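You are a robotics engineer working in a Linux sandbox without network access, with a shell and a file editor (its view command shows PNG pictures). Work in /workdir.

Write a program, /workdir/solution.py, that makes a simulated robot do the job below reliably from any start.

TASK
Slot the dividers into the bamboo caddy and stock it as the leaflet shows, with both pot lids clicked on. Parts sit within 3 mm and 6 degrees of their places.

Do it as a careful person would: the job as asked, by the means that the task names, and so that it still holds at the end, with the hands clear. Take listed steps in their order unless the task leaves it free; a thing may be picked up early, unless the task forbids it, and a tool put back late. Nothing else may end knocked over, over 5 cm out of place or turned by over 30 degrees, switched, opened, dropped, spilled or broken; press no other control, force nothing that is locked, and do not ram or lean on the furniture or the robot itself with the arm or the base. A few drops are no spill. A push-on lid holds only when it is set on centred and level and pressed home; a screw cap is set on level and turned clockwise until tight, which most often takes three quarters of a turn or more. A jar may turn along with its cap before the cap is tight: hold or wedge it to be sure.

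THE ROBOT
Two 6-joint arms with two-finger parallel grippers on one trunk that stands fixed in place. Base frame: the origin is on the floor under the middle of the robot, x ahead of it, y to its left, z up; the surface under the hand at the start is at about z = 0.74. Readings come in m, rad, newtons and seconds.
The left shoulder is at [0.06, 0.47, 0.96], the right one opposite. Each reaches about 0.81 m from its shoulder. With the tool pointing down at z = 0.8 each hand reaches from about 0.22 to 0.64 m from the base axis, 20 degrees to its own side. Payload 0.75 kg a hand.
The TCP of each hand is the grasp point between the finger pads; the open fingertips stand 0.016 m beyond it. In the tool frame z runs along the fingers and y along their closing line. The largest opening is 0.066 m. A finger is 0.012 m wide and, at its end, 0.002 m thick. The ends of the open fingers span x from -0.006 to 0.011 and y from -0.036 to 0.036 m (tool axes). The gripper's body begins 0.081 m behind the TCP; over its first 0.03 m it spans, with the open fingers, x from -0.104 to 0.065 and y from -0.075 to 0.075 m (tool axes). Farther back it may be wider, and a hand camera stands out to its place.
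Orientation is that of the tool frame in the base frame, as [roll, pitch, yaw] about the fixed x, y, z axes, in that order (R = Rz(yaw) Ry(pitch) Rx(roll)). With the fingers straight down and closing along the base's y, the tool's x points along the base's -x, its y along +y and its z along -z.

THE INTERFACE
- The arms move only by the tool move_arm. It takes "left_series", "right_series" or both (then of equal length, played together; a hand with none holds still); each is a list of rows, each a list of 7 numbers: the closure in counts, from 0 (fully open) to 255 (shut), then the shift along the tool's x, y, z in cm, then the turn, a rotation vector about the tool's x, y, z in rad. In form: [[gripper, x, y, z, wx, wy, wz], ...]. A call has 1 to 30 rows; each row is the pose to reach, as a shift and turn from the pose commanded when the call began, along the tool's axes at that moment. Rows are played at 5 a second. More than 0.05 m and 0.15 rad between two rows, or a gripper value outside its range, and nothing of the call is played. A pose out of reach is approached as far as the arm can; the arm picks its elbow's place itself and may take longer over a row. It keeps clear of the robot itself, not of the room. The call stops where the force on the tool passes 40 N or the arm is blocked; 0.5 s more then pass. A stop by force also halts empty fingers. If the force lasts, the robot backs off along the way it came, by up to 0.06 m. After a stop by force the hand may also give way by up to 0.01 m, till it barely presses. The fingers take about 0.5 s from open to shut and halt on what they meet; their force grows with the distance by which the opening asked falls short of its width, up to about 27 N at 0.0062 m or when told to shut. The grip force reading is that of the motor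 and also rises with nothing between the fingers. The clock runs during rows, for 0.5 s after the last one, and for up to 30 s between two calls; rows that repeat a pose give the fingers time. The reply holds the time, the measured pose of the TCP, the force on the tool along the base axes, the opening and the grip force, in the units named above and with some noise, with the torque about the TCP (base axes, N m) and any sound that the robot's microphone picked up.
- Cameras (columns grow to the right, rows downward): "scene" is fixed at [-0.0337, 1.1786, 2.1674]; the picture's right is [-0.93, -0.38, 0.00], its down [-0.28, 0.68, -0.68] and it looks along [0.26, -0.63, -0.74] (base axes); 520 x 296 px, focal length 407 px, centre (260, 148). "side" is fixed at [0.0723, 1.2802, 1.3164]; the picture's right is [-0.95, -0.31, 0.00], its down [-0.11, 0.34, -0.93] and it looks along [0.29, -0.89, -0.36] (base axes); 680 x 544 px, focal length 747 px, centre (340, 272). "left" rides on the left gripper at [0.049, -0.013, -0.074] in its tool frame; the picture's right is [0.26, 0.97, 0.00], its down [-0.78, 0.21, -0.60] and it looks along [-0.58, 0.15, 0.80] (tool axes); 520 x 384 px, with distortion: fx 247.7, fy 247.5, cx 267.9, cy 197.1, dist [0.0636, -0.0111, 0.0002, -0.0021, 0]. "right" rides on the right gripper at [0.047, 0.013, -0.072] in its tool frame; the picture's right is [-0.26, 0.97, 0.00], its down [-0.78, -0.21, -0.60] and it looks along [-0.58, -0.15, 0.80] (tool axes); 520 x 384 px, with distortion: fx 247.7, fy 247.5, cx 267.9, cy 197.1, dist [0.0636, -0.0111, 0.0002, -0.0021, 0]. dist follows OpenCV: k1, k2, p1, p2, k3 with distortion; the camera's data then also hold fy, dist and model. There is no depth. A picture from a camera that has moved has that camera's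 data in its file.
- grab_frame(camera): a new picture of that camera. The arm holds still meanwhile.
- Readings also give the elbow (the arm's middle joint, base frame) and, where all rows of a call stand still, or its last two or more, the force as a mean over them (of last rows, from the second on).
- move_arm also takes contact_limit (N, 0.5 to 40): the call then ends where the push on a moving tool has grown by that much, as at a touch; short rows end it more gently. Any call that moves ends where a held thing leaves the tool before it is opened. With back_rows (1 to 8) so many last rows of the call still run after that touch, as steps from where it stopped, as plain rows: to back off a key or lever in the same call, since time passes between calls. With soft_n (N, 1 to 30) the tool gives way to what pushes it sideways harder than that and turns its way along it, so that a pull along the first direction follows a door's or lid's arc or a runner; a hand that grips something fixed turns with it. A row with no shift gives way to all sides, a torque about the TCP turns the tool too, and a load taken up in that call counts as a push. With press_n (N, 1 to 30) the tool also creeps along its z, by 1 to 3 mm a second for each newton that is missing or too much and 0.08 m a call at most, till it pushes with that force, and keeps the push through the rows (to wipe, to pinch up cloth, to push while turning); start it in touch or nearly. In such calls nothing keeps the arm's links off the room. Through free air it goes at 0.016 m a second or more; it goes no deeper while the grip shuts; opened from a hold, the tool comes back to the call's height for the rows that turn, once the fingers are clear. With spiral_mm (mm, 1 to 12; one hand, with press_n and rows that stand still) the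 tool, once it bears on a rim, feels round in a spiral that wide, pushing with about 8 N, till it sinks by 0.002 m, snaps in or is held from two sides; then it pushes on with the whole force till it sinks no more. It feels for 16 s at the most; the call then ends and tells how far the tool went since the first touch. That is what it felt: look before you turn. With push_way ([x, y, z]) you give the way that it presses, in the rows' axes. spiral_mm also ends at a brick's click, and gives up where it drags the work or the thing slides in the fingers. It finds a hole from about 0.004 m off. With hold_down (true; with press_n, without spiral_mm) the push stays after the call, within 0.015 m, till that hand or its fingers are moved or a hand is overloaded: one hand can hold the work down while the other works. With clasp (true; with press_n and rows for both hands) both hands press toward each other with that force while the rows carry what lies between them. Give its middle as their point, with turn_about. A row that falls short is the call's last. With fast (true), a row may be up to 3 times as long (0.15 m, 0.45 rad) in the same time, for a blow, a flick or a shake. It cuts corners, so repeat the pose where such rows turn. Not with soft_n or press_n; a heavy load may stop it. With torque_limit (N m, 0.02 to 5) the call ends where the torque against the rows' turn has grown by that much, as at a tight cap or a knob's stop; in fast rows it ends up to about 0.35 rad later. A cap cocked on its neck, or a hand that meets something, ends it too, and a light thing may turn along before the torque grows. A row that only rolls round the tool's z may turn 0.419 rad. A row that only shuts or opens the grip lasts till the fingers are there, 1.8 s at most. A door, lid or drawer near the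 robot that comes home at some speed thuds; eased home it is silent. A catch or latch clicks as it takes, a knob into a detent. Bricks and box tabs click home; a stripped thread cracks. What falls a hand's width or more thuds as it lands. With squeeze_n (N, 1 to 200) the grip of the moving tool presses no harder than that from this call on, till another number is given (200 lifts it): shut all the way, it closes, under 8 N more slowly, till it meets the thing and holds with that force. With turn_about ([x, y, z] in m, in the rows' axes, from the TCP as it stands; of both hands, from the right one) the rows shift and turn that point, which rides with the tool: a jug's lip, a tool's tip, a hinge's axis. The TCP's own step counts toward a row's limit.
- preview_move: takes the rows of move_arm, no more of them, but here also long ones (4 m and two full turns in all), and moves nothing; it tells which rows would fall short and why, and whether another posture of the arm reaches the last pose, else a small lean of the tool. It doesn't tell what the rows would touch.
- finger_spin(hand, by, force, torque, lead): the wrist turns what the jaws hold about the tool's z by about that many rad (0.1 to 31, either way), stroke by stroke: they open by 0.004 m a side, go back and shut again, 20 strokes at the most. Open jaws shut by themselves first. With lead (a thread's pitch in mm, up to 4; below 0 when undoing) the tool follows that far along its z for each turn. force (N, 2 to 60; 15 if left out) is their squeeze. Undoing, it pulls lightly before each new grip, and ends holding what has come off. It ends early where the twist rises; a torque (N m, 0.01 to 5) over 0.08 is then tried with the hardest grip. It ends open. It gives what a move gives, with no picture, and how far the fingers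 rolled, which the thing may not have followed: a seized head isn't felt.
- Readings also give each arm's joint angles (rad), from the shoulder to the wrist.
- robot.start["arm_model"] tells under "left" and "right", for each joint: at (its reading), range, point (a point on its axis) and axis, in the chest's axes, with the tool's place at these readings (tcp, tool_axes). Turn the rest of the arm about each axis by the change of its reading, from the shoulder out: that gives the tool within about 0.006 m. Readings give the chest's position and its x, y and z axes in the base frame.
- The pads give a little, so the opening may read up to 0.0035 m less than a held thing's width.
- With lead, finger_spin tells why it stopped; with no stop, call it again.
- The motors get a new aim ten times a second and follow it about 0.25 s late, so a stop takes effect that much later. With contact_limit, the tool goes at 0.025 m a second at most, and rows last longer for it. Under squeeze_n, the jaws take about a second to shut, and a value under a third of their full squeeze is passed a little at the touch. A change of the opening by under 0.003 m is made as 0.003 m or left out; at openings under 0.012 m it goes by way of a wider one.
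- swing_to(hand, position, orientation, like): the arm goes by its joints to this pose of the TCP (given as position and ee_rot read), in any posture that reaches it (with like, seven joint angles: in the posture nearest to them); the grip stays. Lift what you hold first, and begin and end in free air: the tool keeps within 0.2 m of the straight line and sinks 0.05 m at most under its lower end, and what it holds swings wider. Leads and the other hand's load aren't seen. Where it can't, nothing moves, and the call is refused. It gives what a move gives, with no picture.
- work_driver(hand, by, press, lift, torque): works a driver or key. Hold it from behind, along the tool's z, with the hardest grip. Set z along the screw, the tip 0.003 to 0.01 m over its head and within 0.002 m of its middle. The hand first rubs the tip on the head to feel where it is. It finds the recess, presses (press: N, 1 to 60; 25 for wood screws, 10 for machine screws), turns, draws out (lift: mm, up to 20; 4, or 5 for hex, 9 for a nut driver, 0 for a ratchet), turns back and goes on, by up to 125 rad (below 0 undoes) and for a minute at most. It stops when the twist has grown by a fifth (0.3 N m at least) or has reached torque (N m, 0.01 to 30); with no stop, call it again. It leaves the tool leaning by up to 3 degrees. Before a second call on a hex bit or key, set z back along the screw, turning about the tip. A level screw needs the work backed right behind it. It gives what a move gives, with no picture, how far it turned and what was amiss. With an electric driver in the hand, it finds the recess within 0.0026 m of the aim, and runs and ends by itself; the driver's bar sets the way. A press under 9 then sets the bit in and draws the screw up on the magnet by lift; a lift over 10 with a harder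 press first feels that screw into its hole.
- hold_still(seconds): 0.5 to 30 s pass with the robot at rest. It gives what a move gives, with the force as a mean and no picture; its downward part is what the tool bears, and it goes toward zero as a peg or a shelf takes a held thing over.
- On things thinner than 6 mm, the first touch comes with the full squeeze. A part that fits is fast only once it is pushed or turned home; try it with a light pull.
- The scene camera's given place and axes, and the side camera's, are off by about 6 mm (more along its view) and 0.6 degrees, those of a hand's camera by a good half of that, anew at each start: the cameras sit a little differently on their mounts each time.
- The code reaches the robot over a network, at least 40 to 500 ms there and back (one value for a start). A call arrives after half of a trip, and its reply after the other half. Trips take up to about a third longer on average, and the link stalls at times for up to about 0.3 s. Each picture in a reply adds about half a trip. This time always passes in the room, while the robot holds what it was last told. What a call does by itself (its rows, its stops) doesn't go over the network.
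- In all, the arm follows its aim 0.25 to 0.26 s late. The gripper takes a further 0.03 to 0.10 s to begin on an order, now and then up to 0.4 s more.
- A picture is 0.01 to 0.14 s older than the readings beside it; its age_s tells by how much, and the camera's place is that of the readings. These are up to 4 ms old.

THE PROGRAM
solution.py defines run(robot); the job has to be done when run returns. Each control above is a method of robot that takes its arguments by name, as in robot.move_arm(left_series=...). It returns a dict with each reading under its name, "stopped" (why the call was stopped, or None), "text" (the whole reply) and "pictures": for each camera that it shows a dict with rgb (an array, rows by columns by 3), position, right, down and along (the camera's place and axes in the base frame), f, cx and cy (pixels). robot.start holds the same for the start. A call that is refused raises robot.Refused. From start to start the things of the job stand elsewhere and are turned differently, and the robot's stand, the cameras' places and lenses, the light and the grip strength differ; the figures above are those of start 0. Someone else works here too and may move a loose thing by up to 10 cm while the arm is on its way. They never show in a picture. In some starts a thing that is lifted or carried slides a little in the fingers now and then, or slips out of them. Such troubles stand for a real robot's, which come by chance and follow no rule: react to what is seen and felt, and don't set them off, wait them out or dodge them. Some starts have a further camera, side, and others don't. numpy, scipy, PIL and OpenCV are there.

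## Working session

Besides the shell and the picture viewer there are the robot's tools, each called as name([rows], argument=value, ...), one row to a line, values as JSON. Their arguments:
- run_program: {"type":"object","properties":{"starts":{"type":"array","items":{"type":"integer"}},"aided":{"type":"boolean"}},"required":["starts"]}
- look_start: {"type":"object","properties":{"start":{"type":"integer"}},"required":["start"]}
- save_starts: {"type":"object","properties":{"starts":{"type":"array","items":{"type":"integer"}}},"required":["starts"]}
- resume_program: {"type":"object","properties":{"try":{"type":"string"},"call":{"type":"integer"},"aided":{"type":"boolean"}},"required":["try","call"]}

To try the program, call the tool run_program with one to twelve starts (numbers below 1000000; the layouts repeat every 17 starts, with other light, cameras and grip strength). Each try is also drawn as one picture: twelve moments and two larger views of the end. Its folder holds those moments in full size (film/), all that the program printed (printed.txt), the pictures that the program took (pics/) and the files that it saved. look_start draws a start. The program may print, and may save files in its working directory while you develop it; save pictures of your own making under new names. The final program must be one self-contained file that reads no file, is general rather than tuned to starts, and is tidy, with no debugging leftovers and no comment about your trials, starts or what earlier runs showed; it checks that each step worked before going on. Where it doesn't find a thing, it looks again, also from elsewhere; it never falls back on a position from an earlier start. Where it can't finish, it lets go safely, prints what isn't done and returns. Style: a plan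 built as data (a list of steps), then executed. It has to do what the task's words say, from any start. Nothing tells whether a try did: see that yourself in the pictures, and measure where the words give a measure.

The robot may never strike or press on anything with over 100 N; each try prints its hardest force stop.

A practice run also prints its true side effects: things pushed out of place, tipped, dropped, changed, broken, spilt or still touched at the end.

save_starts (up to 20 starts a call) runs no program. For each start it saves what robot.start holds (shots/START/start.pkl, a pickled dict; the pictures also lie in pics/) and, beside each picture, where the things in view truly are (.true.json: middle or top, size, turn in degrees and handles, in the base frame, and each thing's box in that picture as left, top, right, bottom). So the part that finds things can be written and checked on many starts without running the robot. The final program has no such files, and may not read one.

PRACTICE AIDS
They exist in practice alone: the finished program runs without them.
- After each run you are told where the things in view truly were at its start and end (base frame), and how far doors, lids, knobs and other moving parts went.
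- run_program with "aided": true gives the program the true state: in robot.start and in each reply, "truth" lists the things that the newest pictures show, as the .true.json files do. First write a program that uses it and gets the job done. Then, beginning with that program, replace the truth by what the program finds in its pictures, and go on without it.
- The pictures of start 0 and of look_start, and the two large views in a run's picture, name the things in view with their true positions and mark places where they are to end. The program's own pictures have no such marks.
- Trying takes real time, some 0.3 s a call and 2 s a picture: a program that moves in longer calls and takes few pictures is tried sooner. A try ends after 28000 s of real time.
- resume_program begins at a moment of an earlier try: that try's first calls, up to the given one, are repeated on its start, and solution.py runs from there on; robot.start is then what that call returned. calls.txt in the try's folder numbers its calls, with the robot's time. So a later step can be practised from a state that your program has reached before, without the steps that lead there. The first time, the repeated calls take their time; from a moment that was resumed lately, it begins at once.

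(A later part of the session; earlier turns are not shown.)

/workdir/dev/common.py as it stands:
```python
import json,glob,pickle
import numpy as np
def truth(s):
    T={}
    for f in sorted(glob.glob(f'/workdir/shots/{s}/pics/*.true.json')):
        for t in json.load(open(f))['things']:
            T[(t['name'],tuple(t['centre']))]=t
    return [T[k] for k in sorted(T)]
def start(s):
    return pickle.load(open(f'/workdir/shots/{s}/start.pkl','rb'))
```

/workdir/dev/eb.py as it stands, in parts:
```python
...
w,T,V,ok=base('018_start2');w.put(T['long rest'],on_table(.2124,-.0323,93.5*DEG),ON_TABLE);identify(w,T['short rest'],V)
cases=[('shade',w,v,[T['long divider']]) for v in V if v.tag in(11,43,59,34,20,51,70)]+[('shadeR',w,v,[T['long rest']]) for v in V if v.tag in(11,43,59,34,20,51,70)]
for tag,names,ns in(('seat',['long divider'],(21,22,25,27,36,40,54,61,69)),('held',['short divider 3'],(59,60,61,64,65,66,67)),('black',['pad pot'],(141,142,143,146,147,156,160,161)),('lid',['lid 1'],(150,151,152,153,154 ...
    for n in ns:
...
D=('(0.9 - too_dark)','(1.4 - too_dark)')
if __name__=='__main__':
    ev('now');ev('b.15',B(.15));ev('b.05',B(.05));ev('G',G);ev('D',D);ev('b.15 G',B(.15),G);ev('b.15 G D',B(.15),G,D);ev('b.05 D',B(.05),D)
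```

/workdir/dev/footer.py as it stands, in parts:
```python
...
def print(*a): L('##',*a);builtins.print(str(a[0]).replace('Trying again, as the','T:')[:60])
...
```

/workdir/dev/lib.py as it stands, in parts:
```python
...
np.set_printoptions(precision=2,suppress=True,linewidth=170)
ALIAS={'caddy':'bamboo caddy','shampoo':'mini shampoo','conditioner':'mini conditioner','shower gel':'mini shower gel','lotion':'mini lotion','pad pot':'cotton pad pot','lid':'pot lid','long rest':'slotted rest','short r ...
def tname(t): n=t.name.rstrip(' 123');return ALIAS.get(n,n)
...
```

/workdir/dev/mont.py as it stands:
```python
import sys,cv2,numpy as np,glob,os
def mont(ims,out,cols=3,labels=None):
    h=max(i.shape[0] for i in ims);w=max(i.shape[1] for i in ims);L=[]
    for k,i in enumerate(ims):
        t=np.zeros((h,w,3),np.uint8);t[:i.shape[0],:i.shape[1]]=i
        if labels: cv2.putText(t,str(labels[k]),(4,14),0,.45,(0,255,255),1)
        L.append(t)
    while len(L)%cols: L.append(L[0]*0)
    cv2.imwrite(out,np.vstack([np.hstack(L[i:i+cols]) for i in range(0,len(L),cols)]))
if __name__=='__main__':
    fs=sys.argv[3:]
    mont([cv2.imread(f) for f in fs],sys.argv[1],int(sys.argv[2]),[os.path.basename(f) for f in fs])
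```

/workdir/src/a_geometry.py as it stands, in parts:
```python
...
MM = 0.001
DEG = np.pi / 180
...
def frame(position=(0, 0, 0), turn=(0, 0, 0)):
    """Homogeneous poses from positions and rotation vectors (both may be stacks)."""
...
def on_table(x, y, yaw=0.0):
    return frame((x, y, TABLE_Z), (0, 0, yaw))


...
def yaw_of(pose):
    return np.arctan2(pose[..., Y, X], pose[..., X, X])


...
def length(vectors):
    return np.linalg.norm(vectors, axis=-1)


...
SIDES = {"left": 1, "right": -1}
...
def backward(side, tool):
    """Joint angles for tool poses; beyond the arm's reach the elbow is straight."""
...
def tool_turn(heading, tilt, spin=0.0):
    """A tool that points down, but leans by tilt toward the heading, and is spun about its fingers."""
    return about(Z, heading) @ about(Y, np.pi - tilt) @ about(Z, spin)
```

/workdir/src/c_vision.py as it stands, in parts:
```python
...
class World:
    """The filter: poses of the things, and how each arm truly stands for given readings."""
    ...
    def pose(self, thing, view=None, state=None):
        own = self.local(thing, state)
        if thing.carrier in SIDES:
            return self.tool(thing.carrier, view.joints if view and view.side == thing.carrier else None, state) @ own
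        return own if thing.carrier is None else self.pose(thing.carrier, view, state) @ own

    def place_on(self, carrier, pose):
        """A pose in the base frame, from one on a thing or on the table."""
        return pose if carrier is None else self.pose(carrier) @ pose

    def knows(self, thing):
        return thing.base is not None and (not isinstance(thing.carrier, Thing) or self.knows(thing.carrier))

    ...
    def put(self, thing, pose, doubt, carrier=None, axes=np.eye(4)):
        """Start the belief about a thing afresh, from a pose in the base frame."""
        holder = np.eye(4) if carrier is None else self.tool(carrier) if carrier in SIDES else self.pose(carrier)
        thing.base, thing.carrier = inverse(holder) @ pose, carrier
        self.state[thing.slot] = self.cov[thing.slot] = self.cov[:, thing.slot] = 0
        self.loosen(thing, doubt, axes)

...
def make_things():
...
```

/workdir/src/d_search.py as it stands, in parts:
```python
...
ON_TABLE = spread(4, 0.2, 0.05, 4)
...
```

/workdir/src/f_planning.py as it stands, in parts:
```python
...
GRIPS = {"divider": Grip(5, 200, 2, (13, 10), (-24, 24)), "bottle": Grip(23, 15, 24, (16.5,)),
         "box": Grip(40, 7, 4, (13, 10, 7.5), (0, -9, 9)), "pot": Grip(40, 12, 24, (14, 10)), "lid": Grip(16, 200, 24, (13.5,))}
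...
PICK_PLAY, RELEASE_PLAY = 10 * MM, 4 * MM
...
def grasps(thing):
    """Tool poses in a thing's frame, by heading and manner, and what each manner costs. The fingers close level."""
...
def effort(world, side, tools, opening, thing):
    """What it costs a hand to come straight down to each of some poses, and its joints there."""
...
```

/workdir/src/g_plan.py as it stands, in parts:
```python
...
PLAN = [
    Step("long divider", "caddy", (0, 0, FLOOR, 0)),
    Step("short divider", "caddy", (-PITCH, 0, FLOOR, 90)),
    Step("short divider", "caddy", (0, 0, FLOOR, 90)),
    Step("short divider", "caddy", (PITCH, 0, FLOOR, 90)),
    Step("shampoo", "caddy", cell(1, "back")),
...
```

```bash
cd /workdir/dev && cat > p2.py <<'E'
from lib import *
import common
def layout(s):
    K=common.truth(s);w=World(make_things());T={t.name:t for t in w.things};used=[]
    for sd in SIDES: w.joints[sd]=backward(sd,frame((0.27,0.5*SIDES[sd],1.05))@tool_turn(0,0));w.openings[sd]=.066
    for t in w.things:
        if t.kind in('divider','leaflet'): continue
        n={'long rest':'long divider','short rest':'short divider'}.get(t.name,tname(t));c=[k for k in K if k['name']==n and id(k) not in used]
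        if not c: print('missing',s,n);continue
        if t.kind=='rest': p=np.mean([k['centre'] for k in c],0)
        else: p=c[0]['centre'];used.append(id(c[0]))
        w.put(t,on_table(p[0],p[1],c[0]['yaw']*DEG),ON_TABLE*0)
    return w,T
def steps(w,T):
    done=[]
    for st in dict.fromkeys(PLAN):
        tg=w.place_on(T[st.base],st.seat);t=min([t for t in w.things if t.name.startswith(st.part) and t not in done and w.knows(t)],key=lambda t:length((w.pose(t)-tg)[:3,3]),default=None)
        if t is None: continue
        yield st,t,tg
        done.append(t);w.put(t,tg,ON_TABLE*0,T[st.base])
if __name__=='__main__':
  for s in map(int,sys.argv[1:]):
    w,T=layout(s);o=[];t0=time.time()
    for st,t,tg in steps(w,T):
        if os.environ.get('KIND',t.kind)!=t.kind: continue
        H,aw=grasps(t);g=GRIPS[t.kind];R=[]
        for pose,play in((w.pose(t),PICK_PLAY),(tg,RELEASE_PLAY)):
            R.append(min((effort(w,sd,pose@H,g.width*MM+play,t)[0]+aw).min() for sd in SIDES))
        o.append('%s %.1f/%.1f'%(t.name[:3],*R))
    print(s,w.pose(T['caddy'])[:2,3],round(yaw_of(w.pose(T['caddy']))/DEG),' '.join(o))
E
python p2.py $(seq 0 16)
```

```text
0 [0.49 0.04] 99 lon 1.0/1.0 sho 1.0/1.6 sho 1.0/1.6 sho 1.0/1.2 sha 0.0/0.4 con 0.0/0.4 sho 0.0/0.1 lot 0.0/0.0 sho 0.1/4.7 bat 0.0/3.2 swa 0.0/2.9 pad 0.0/0.7 lid 0.1/1.1 lid 0.1/0.4
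1 [0.46 0.06] -91 lon 1.0/0.9 sho 1.0/1.1 sho 1.0/1.2 sho 1.0/1.5 sha 0.0/0.1 con 0.0/0.2 sho 0.0/0.6 lot 0.0/0.5 sho 0.0/0.2 bat 0.0/2.8 swa 0.0/0.6 pad 1.4/0.6 lid 0.1/0.3 lid 0.1/0.5
2 [ 0.33 -0.04] 90 lon 2.4/0.8 sho 1.0/1.1 sho 1.0/1.1 sho 1.1/1.1 sha 0.2/0.0 con 0.0/0.0 sho 0.0/0.0 lot 0.0/0.0 sho 0.1/0.2 bat 0.0/2.7 swa 0.0/0.6 pad 0.0/0.6 lid 0.2/0.3 lid 0.1/0.3
3 [ 0.53 -0.02] 81 lon 1.0/1.6 sho 1.0/1.5 sho 1.0/3.0 sho 1.0/1.9 sha 0.0/0.1 con 0.0/0.6 sho 0.1/0.8 lot 0.0/0.4 sho 0.0/5.3 bat 0.0/inf swa 0.0/1.6 pad 0.1/3.2 lid 0.1/0.7 lid 0.4/1.3
missing 4 pot lid
4 [0.52 0.01] 109 lon 1.0/1.4 sho 1.0/1.5 sho 1.0/1.9 sho 1.0/1.9 sha 3.0/0.4 con 0.0/0.8 sho 1.8/0.5 lot 0.3/0.1 sho 0.0/5.9 bat 0.0/4.0 swa 0.6/3.5 pad 0.0/1.1 lid 1.4/1.2
5 [0.41 0.08] -90 lon 1.1/0.8 sho 1.0/1.1 sho 1.0/1.1 sho 1.1/1.1 sha 0.0/0.0 con 0.0/0.0 sho 0.5/0.1 lot 0.0/0.4 sho 0.5/0.2 bat 0.0/2.6 swa 0.1/0.6 pad 0.0/0.6 lid 0.1/0.3 lid 0.1/0.4
6 [ 0.38 -0.05] -78 lon 1.1/0.8 sho 1.0/1.1 sho 1.0/1.1 sho 1.0/1.1 sha 0.2/0.1 con 0.2/0.1 sho 0.0/0.1 lot 1.2/0.0 sho 0.0/0.2 bat 0.0/2.6 swa 0.0/0.6 pad 0.5/0.6 lid 0.1/0.3 lid 0.1/0.3
7 [ 0.47 -0.01] 170 lon 1.0/1.2 sho 1.0/1.9 sho 1.0/1.5 sho 1.0/1.2 sha 0.0/0.8 con 0.0/0.4 sho 0.0/0.3 lot 0.0/0.1 sho 0.0/1.7 bat 0.1/3.0 swa 0.0/3.0 pad 0.1/0.6 lid 0.6/1.4 lid 0.2/0.4
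8 [0.47 0.16] 12 lon 1.1/0.8 sho 1.0/1.1 sho 1.0/1.1 sho 1.0/1.1 sha 0.0/0.0 con 0.0/0.0 sho 0.0/0.0 lot 0.1/0.1 sho 0.0/0.2 bat 0.0/2.7 swa 0.0/0.6 pad 0.0/2.0 lid 0.1/0.3 lid 0.2/0.5
9 [0.41 0.15] -95 lon 1.1/0.8 sho 1.0/1.1 sho 1.0/1.1 sho 1.0/1.1 sha 0.0/0.0 con 0.0/0.0 sho 0.0/0.0 lot 0.1/0.1 sho 0.0/0.2 bat 0.0/2.6 swa 0.0/0.6 pad 0.0/0.6 lid 0.1/0.3 lid 0.2/0.3
10 [ 0.38 -0.02] -90 lon 1.1/0.8 sho 1.0/1.1 sho 1.0/1.1 sho 1.1/1.1 sha 1.1/0.1 con 0.4/0.2 sho 0.0/0.1 lot 0.0/0.0 sho 0.0/0.3 bat 0.3/2.6 swa 0.1/0.6 pad 0.0/0.6 lid 0.2/0.3 lid 0.1/0.3
11 [0.44 0.06] 96 lon 1.0/0.8 sho 1.0/1.5 sho 1.0/1.1 sho 1.0/1.1 sha 1.2/0.1 con 0.7/0.1 sho 0.0/0.0 lot 0.0/0.0 sho 0.0/1.6 bat 0.2/2.7 swa 0.0/1.9 pad 0.0/0.6 lid 0.2/0.7 lid 0.2/0.3
12 [ 0.47 -0.01] -80 lon 1.0/1.2 sho 1.0/1.2 sho 1.0/1.5 sho 1.0/1.2 sha 0.0/0.2 con 0.0/0.7 sho 0.0/0.6 lot 0.4/0.4 sho inf/0.9 bat 0.0/2.9 swa 0.4/0.6 pad 0.4/0.6 lid 0.1/0.4 lid 0.2/0.4
13 [ 0.47 -0.08] 102 lon 1.0/0.8 sho 1.0/1.1 sho 1.0/1.1 sho 1.0/1.2 sha 0.9/0.0 con 0.4/0.0 sho 0.0/0.1 lot 0.0/0.4 sho 0.1/0.4 bat 0.1/2.9 swa 0.0/0.8 pad 0.5/1.6 lid 1.2/0.4 lid 0.1/0.9
14 [0.4  0.03] 103 lon 1.0/0.8 sho 1.0/1.2 sho 1.1/1.1 sho 2.4/1.1 sha 0.0/0.1 con 0.0/0.1 sho 0.1/0.0 lot 1.2/0.0 sho 0.2/1.6 bat 0.0/2.7 swa 0.0/1.6 pad 0.0/0.6 lid 0.1/0.4 lid 0.1/0.3
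15 [ 0.52 -0.09] 174 lon 1.0/1.0 sho 1.0/2.2 sho 1.0/1.2 sho 1.1/1.1 sha 0.0/0.7 con 0.0/0.4 sho 0.4/0.1 lot 0.1/0.0 sho 0.0/3.0 bat 0.0/2.9 swa 0.4/7.1 pad 0.1/1.0 lid 0.3/1.5 lid 0.1/0.4
16 [0.52 0.11] 110 lon 1.0/0.9 sho 1.0/2.5 sho 1.0/1.2 sho 1.0/1.1 sha 0.0/0.7 con 0.1/0.3 sho 1.3/0.1 lot 0.1/0.0 sho 0.0/3.2 bat 0.0/2.8 swa 0.0/3.9 pad 0.0/0.6 lid 0.1/1.3 lid 0.1/0.3
```

```bash
cd /workdir && ls && wc -l src/*.py dev/*.py && cat build.sh && cat src/a_geometry.py src/b_shapes.py
```

```text
build.sh
dev
pics
runs
shots
solution.py
src
start0
   140 src/a_geometry.py
   154 src/b_shapes.py
   434 src/c_vision.py
   182 src/d_search.py
   163 src/e_arm.py
   243 src/f_planning.py
    36 src/g_plan.py
   420 src/h_job.py
    17 dev/c1.py
    34 dev/c2.py
    18 dev/c3.py
    37 dev/c4.py
    13 dev/c5.py
    72 dev/collect.py
    10 dev/common.py
     9 dev/d1.py
    25 dev/eb.py
    27 dev/ex1.py
    58 dev/exbase.py
    57 dev/f1.py
    66 dev/f2.py
     8 dev/f3.py
    79 dev/footer.py
    16 dev/hist.py
    20 dev/k1.py
    18 dev/k2.py
    23 dev/kin.py
    14 dev/lf.py
    26 dev/lib.py
     8 dev/m1.py
    15 dev/m2.py
    12 dev/mont.py
    16 dev/ov.py
    28 dev/p1.py
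    30 dev/p2.py
    17 dev/plan0.py
    35 dev/sv.py
    22 dev/v1.py
    22 dev/v10.py
     9 dev/v11.py
    13 dev/v12.py
    13 dev/v13.py
    25 dev/v14.py
     5 dev/v15.py
    12 dev/v16.py
    10 dev/v2.py
    24 dev/v3.py
    16 dev/v4.py
    23 dev/v5.py
    12 dev/v6.py
    10 dev/v7.py
    13 dev/v8.py
    27 dev/v9.py
    53 dev/vis0.py
     7 dev/zoom.py
  2896 total
#!/bin/bash
cd /workdir; cat src/*.py > solution.py; for f in "$@"; do cat dev/$f.py >> solution.py; done; python -c "import ast;ast.parse(open('/workdir/solution.py').read())"
"""Fit the dividers into the guest caddy, stock it and click the pot lids on.

The hand cameras find the things by colour and measure them by their edges. One
Kalman filter holds the things' poses together with the errors of each arm's
joints and camera mount. The job itself is the list PLAN, which run() executes.
"""
import copy
import functools
import itertools
from dataclasses import dataclass

import cv2
import numpy as np
from scipy.linalg import block_diag
from scipy.ndimage import gaussian_filter1d
from scipy.spatial import ConvexHull
from scipy.spatial.transform import Rotation

MM = 0.001
DEG = np.pi / 180
X, Y, Z = 0, 1, 2
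TABLE_Z = 0.74


# ---------------------------------------------------------------- geometry

def frame(position=(0, 0, 0), turn=(0, 0, 0)):
    """Homogeneous poses from positions and rotation vectors (both may be stacks)."""
    position, turn = np.broadcast_arrays(np.asarray(position, float), np.asarray(turn, float))
    stack = position.shape[:-1]
    pose = np.zeros(stack + (4, 4))
    pose[..., :3, :3] = Rotation.from_rotvec(turn.reshape(-1, 3).copy()).as_matrix().reshape(stack + (3, 3))
    pose[..., :3, 3] = position
    pose[..., 3, 3] = 1
    return pose


def about(axis, angle):
    return frame(turn=np.multiply.outer(angle, np.eye(3)[axis]))


def along(axis, length):
    return frame(np.multiply.outer(length, np.eye(3)[axis]))


def on_table(x, y, yaw=0.0):
    return frame((x, y, TABLE_Z), (0, 0, yaw))


def inverse(pose):
    return np.linalg.inv(pose)


def nudge(step):
    """The pose for a six-vector of shift and turn."""
    return frame(step[..., :3], step[..., 3:])


def step_of(pose):
    """The six-vector of shift and turn for a pose."""
    turn = Rotation.from_matrix(pose[..., :3, :3].reshape(-1, 3, 3)).as_rotvec()
    return np.concatenate([pose[..., :3, 3], turn.reshape(pose.shape[:-2] + (3,))], -1)


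def place(pose, points):
    return points @ np.swapaxes(pose[..., :3, :3], -1, -2) + pose[..., None, :3, 3]


def yaw_of(pose):
    return np.arctan2(pose[..., Y, X], pose[..., X, X])


def lean_of(pose):
    return np.arccos(np.clip(pose[..., Z, Z], -1, 1))


def wrap(angle, period=2 * np.pi):
    return (angle + period / 2) % period - period / 2


def length(vectors):
    return np.linalg.norm(vectors, axis=-1)


def unit(vectors):
    return vectors / (length(vectors)[..., None] + 1e-12)


def combinations(*values):
    """Every combination of the values, as one flat array for each of them."""
    return [grid.ravel() for grid in np.meshgrid(*values, indexing="ij")]


# -------------------------------------------------------------- kinematics

SIDES = {"left": 1, "right": -1}
OTHER = {"left": "right", "right": "left"}
SHOULDER = np.array([0.06, 0.47, 0.96])
UPPER_ARM = np.array([0.05955, 0, 0.3])
FOREARM = 0.3
HAND = 0.1997
FLANGE = about(Y, np.pi / 2)
JOINT_LOW = np.array([-100, -80, 30, -150, 8, -170]) * DEG
JOINT_HIGH = np.array([100, 69, 165, 150, 122, 170]) * DEG


def shoulder_of(side):
    return SHOULDER * [1, SIDES[side], 1]


def forward(side, joints):
    """Tool poses for joint angles (waist, shoulder, elbow, roll, pitch, roll)."""
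    mirror = -SIDES[side]
    q = np.moveaxis(joints, -1, 0)
    return (frame(shoulder_of(side)) @ about(Z, mirror * q[0]) @ about(Y, q[1]) @ frame(UPPER_ARM)
            @ about(Y, q[2] - np.pi / 2) @ along(X, FOREARM) @ about(X, mirror * q[3])
            @ about(Y, q[4]) @ about(X, mirror * q[5]) @ along(X, HAND) @ FLANGE)


def backward(side, tool):
    """Joint angles for tool poses; beyond the arm's reach the elbow is straight."""
    mirror = -SIDES[side]
    x, y, z = np.moveaxis(tool[..., :3, 3] - HAND * tool[..., :3, Z] - shoulder_of(side), -1, 0)
    upper, crank = length(UPPER_ARM), np.arctan2(UPPER_ARM[X], UPPER_ARM[Z])
    bend = np.arccos(np.clip((x * x + y * y + z * z - upper ** 2 - FOREARM ** 2) / (2 * upper * FOREARM), -1, 1))
    waist = np.arctan2(y, x)
    shoulder = (np.arctan2(np.hypot(x, y), z) - crank
                - np.arctan2(FOREARM * np.sin(bend), upper + FOREARM * np.cos(bend)))
    elbow = bend + crank
    wrist = about(Y, np.pi / 2 - shoulder - elbow) @ about(Z, -waist) @ tool @ FLANGE.T
    return np.stack([mirror * waist, shoulder, elbow,
                     mirror * np.arctan2(wrist[..., Y, X], -wrist[..., Z, X]),
                     np.arccos(np.clip(wrist[..., X, X], -1, 1)),
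                     mirror * np.arctan2(wrist[..., X, Y], wrist[..., X, Z])], -1)


def tool_turn(heading, tilt, spin=0.0):
    """A tool that points down, but leans by tilt toward the heading, and is spun about its fingers."""
    return about(Z, heading) @ about(Y, np.pi - tilt) @ about(Z, spin)


# ------------------------------------------------------------------ shapes
# Sizes are in mm here. A shape's origin is the middle of its foot.

# Red, green and blue of a level face, as multiples of the grey table's.
COLOURS = {
    "white": (1.43, 1.4, 1.34), "grey": (0.9, 0.87, 0.84), "black": (0.6, 0.6, 0.6), "hand": (0.3, 0.3, 0.3),
    "bamboo": (1.2, 0.94, 0.59), "beech": (1.11, 0.89, 0.65), "walnut": (0.84, 0.62, 0.46),
    "blue": (0.72, 0.89, 1.16), "yellow": (1.46, 1.23, 0.6), "green": (0.75, 1.05, 0.74), "pink": (1.46, 1.01, 1.09),
    "purple": (0.94, 0.75, 1.1), "orange": (1.48, 0.96, 0.55),
}
EDGE_STEP = 1.5 * MM


class Solid:
    """A convex body: its planes, and samples of its edges (point, step, both normals)."""

    def __init__(self, colour, corners):
        self.colour = np.array(COLOURS[colour], float)
        self.corners = np.array(corners, float) * MM
        hull = ConvexHull(self.corners)
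        self.planes, face = np.unique(hull.equations.round(6) + 0.0, axis=0, return_inverse=True)
        face, samples = face.ravel(), []
        for one, corner in np.argwhere(face[:, None] < face[hull.neighbors]):
            start, end = self.corners[np.delete(hull.simplices[one], corner)]
            normals = self.planes[face[[one, hull.neighbors[one, corner]]], :3]
            count = max(1, round(length(end - start) / EDGE_STEP))
            step = (end - start) / count
            samples += [[start + (i + 0.5) * step, step, *normals] for i in range(count)]
        self.edges = np.array(samples)
        self.triangles = self.corners[hull.simplices]


class Shape:
    """A rigid body made of convex solids; the seams between them don't count as edges."""

    def __init__(self, *solids):
        self.solids = solids
        edges = np.concatenate([solid.edges for solid in solids])
        for own, other in ((2, 3), (3, 2)):
            point, normal = edges[:, 0], edges[:, own]
            inward = unit(np.cross(normal, np.cross(normal, edges[:, other])))
            edges = edges[self.distance(point + 0.02 * MM * (normal + inward)) > 0]
        self.edges = edges
        self.corners = np.concatenate([solid.corners for solid in solids])
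        self.low, self.high = self.corners.min(0), self.corners.max(0)
        self.middle, self.radius = (self.low + self.high) / 2, length(self.high - self.low) / 2
        self.height = self.high[Z]
        self.points = self.edges[::4, 0]

    def distance(self, points):
        """About how far points lie outside the shape; below zero inside."""
        return np.min([(points @ s.planes[:, :3].T + s.planes[:, 3]).max(-1) for s in self.solids], 0)

    @functools.lru_cache(maxsize=64)
    def skin(self, spacing):
        """Points all over the surface, about so far apart."""
        points = [self.corners]
        for a, b, c in np.concatenate([solid.triangles for solid in self.solids]):
            u, v = combinations(*[np.linspace(0, 1, 2 + int(length(end - a) / spacing)) for end in (b, c)])
            points.append((a + np.outer(u, b - a) + np.outer(v, c - a))[u + v < 1.001])
        points = np.concatenate(points)
        return points[np.unique(np.round(1.3 * points / spacing), axis=0, return_index=True)[1]]

    def cast(self, origin, rays):
        """Depth, colour and normal of what each ray meets first."""
        depth, colour, normal = np.full(len(rays), np.inf), np.zeros(rays.shape), np.zeros(rays.shape)
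        near = np.flatnonzero(length(np.cross(self.middle - origin, unit(rays))) < self.radius)
        for solid in self.solids:
            slope = rays[near] @ solid.planes[:, :3].T + 1e-12
            crossing = -(solid.planes[:, :3] @ origin + solid.planes[:, 3]) / slope
            entries = np.where(slope < 0, crossing, -np.inf)
            entry = entries.max(1)
            hit = (entry > 0) & (entry < np.where(slope > 0, crossing, np.inf).min(1)) & (entry < depth[near])
            depth[near[hit]], colour[near[hit]] = entry[hit], solid.colour
            normal[near[hit]] = solid.planes[entries[hit].argmax(1), :3]
        return depth, colour, normal


def block(colour, xs, ys, zs):
    return Solid(colour, list(itertools.product(xs, ys, zs)))


def lathe(colour, *profile):
    """A round solid through the given (radius, height) pairs."""
    angles = np.arange(32) * 2 * np.pi / 32
    return Solid(colour, [(r * np.cos(a), r * np.sin(a), z) for r, z in profile for a in angles])


def board(*outline):
    """A piece of a divider from its outline of (x, z) pairs."""
    return Solid("walnut", [(x, y, z) for x, z in outline for y in (-2.5, 2.5)])


def span(half):
    return -half, half


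FLOOR = 8
PITCH = 51
CADDY = Shape(
    block("bamboo", span(108.5), span(57.5), (0, FLOOR)),
    *[block("bamboo", span(108.5), (52.5 * s, 57.5 * s), (0, 44)) for s in (-1, 1)],
    *[block("bamboo", (103.5 * s, 108.5 * s), span(57.5), (0, 44)) for s in (-1, 1)],
    *[block("bamboo", (x0 * s, x1 * s), (48.5 * t, 52.5 * t), (0, 44))
      for x0, x1 in ((3.1, 47.9), (54.1, 103.5)) for s in (-1, 1) for t in (-1, 1)],
    *[block("bamboo", (99.5 * s, 103.5 * s), (3.1 * t, 52.5 * t), (0, 44)) for s in (-1, 1) for t in (-1, 1)])
LONG_DIVIDER = Shape(
    board((-100, 0), (100, 0), (102.5, 2.5), (102.5, 18), (-102.5, 18), (-102.5, 2.5)),
    *[board((3 * s, 0), (48 * s, 0), (48 * s, 34), (46 * s, 36), (5 * s, 36), (3 * s, 34)) for s in (-1, 1)],
    *[board((54 * s, 3), (102.5 * s, 3), (102.5 * s, 33.5), (100 * s, 36), (56 * s, 36), (54 * s, 34))
      for s in (-1, 1)])
SHORT_DIVIDER = Shape(
    board((-51.5, 18), (51.5, 18), (51.5, 33.5), (49, 36), (-49, 36), (-51.5, 33.5)),
    *[board((5 * s, 0), (49 * s, 0), (51.5 * s, 2.5), (51.5 * s, 18), (3 * s, 18), (3 * s, 2)) for s in (-1, 1)])
REST_FLOOR = 6
REST_PITCH = 40
LONG_REST = Shape(block("beech", span(60), span(22), (0, REST_FLOOR)),
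                  *[block("beech", span(60), (3.2 * s, 9 * s), (0, 16)) for s in (-1, 1)])
SHORT_REST = Shape(block("beech", span(40), span(62), (0, REST_FLOOR)),
                   *[block("beech", span(40), (y + 3.2 * s, y + 9 * s), (0, 16))
                     for y in (-REST_PITCH, 0, REST_PITCH) for s in (-1, 1)])
PLUG = 7
LID = Shape(lathe("grey", (17, 0), (17, PLUG)), lathe("beech", (20.5, PLUG), (20.5, 12.5), (20, 13)),
            lathe("beech", (8, 13), (8, 28)))
LEAFLET = Shape(Solid("white", [(x, y, z) for x in span(210) for y, z in ((-96, 0), (93, 265), (93, 0))]))
PLATFORM = Shape(block("hand", (-100, 177), span(650), (42, 97)))


def bottle(colour):
    return Shape(lathe(colour, (19, 0), (19, 64), (12, 73)), lathe(colour, (11.6, 73), (11.6, 90)))


def carton(colour):
    return Shape(block(colour, span(20), span(20), (0, 60)))


def pot(colour):
    return Shape(lathe(colour, (20, 0), (20, 58)), lathe("grey", (17, 57), (17, 58.05)))


@functools.lru_cache(maxsize=64)
def fingers(opening_mm):
    """Both fingers in the tool frame."""
    wedge = [(-1.08, 0, 15.96), (8.76, 0, 15.96), (-1.08, 2, 15.96), (8.76, 2, 15.96),
             (24.23, 6.03, -40), (-20.44, 5.17, -40), (20.28, 25.82, -40), (-20.44, 25.82, -40)]
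    knuckle = [(x * s, y, z) for x, z in ((25.5, -39), (30.5, -46), (31.5, -62)) for y in (4, 26) for s in (-1, 1)]
    return Shape(*[Solid("hand", [(x, (y + opening_mm / 2) * s, z) for x, y, z in part])
                   for part in (wedge, knuckle) for s in (-1, 1)])


HAND_BODY = Shape(block("hand", span(33), span(75), (-130, -62)), block("hand", (33, 65), span(28), (-115, -66)),
                  block("hand", (-104, -55), span(24), (-135, -86)), block("hand", span(40), span(35), (-235, -130)))
```

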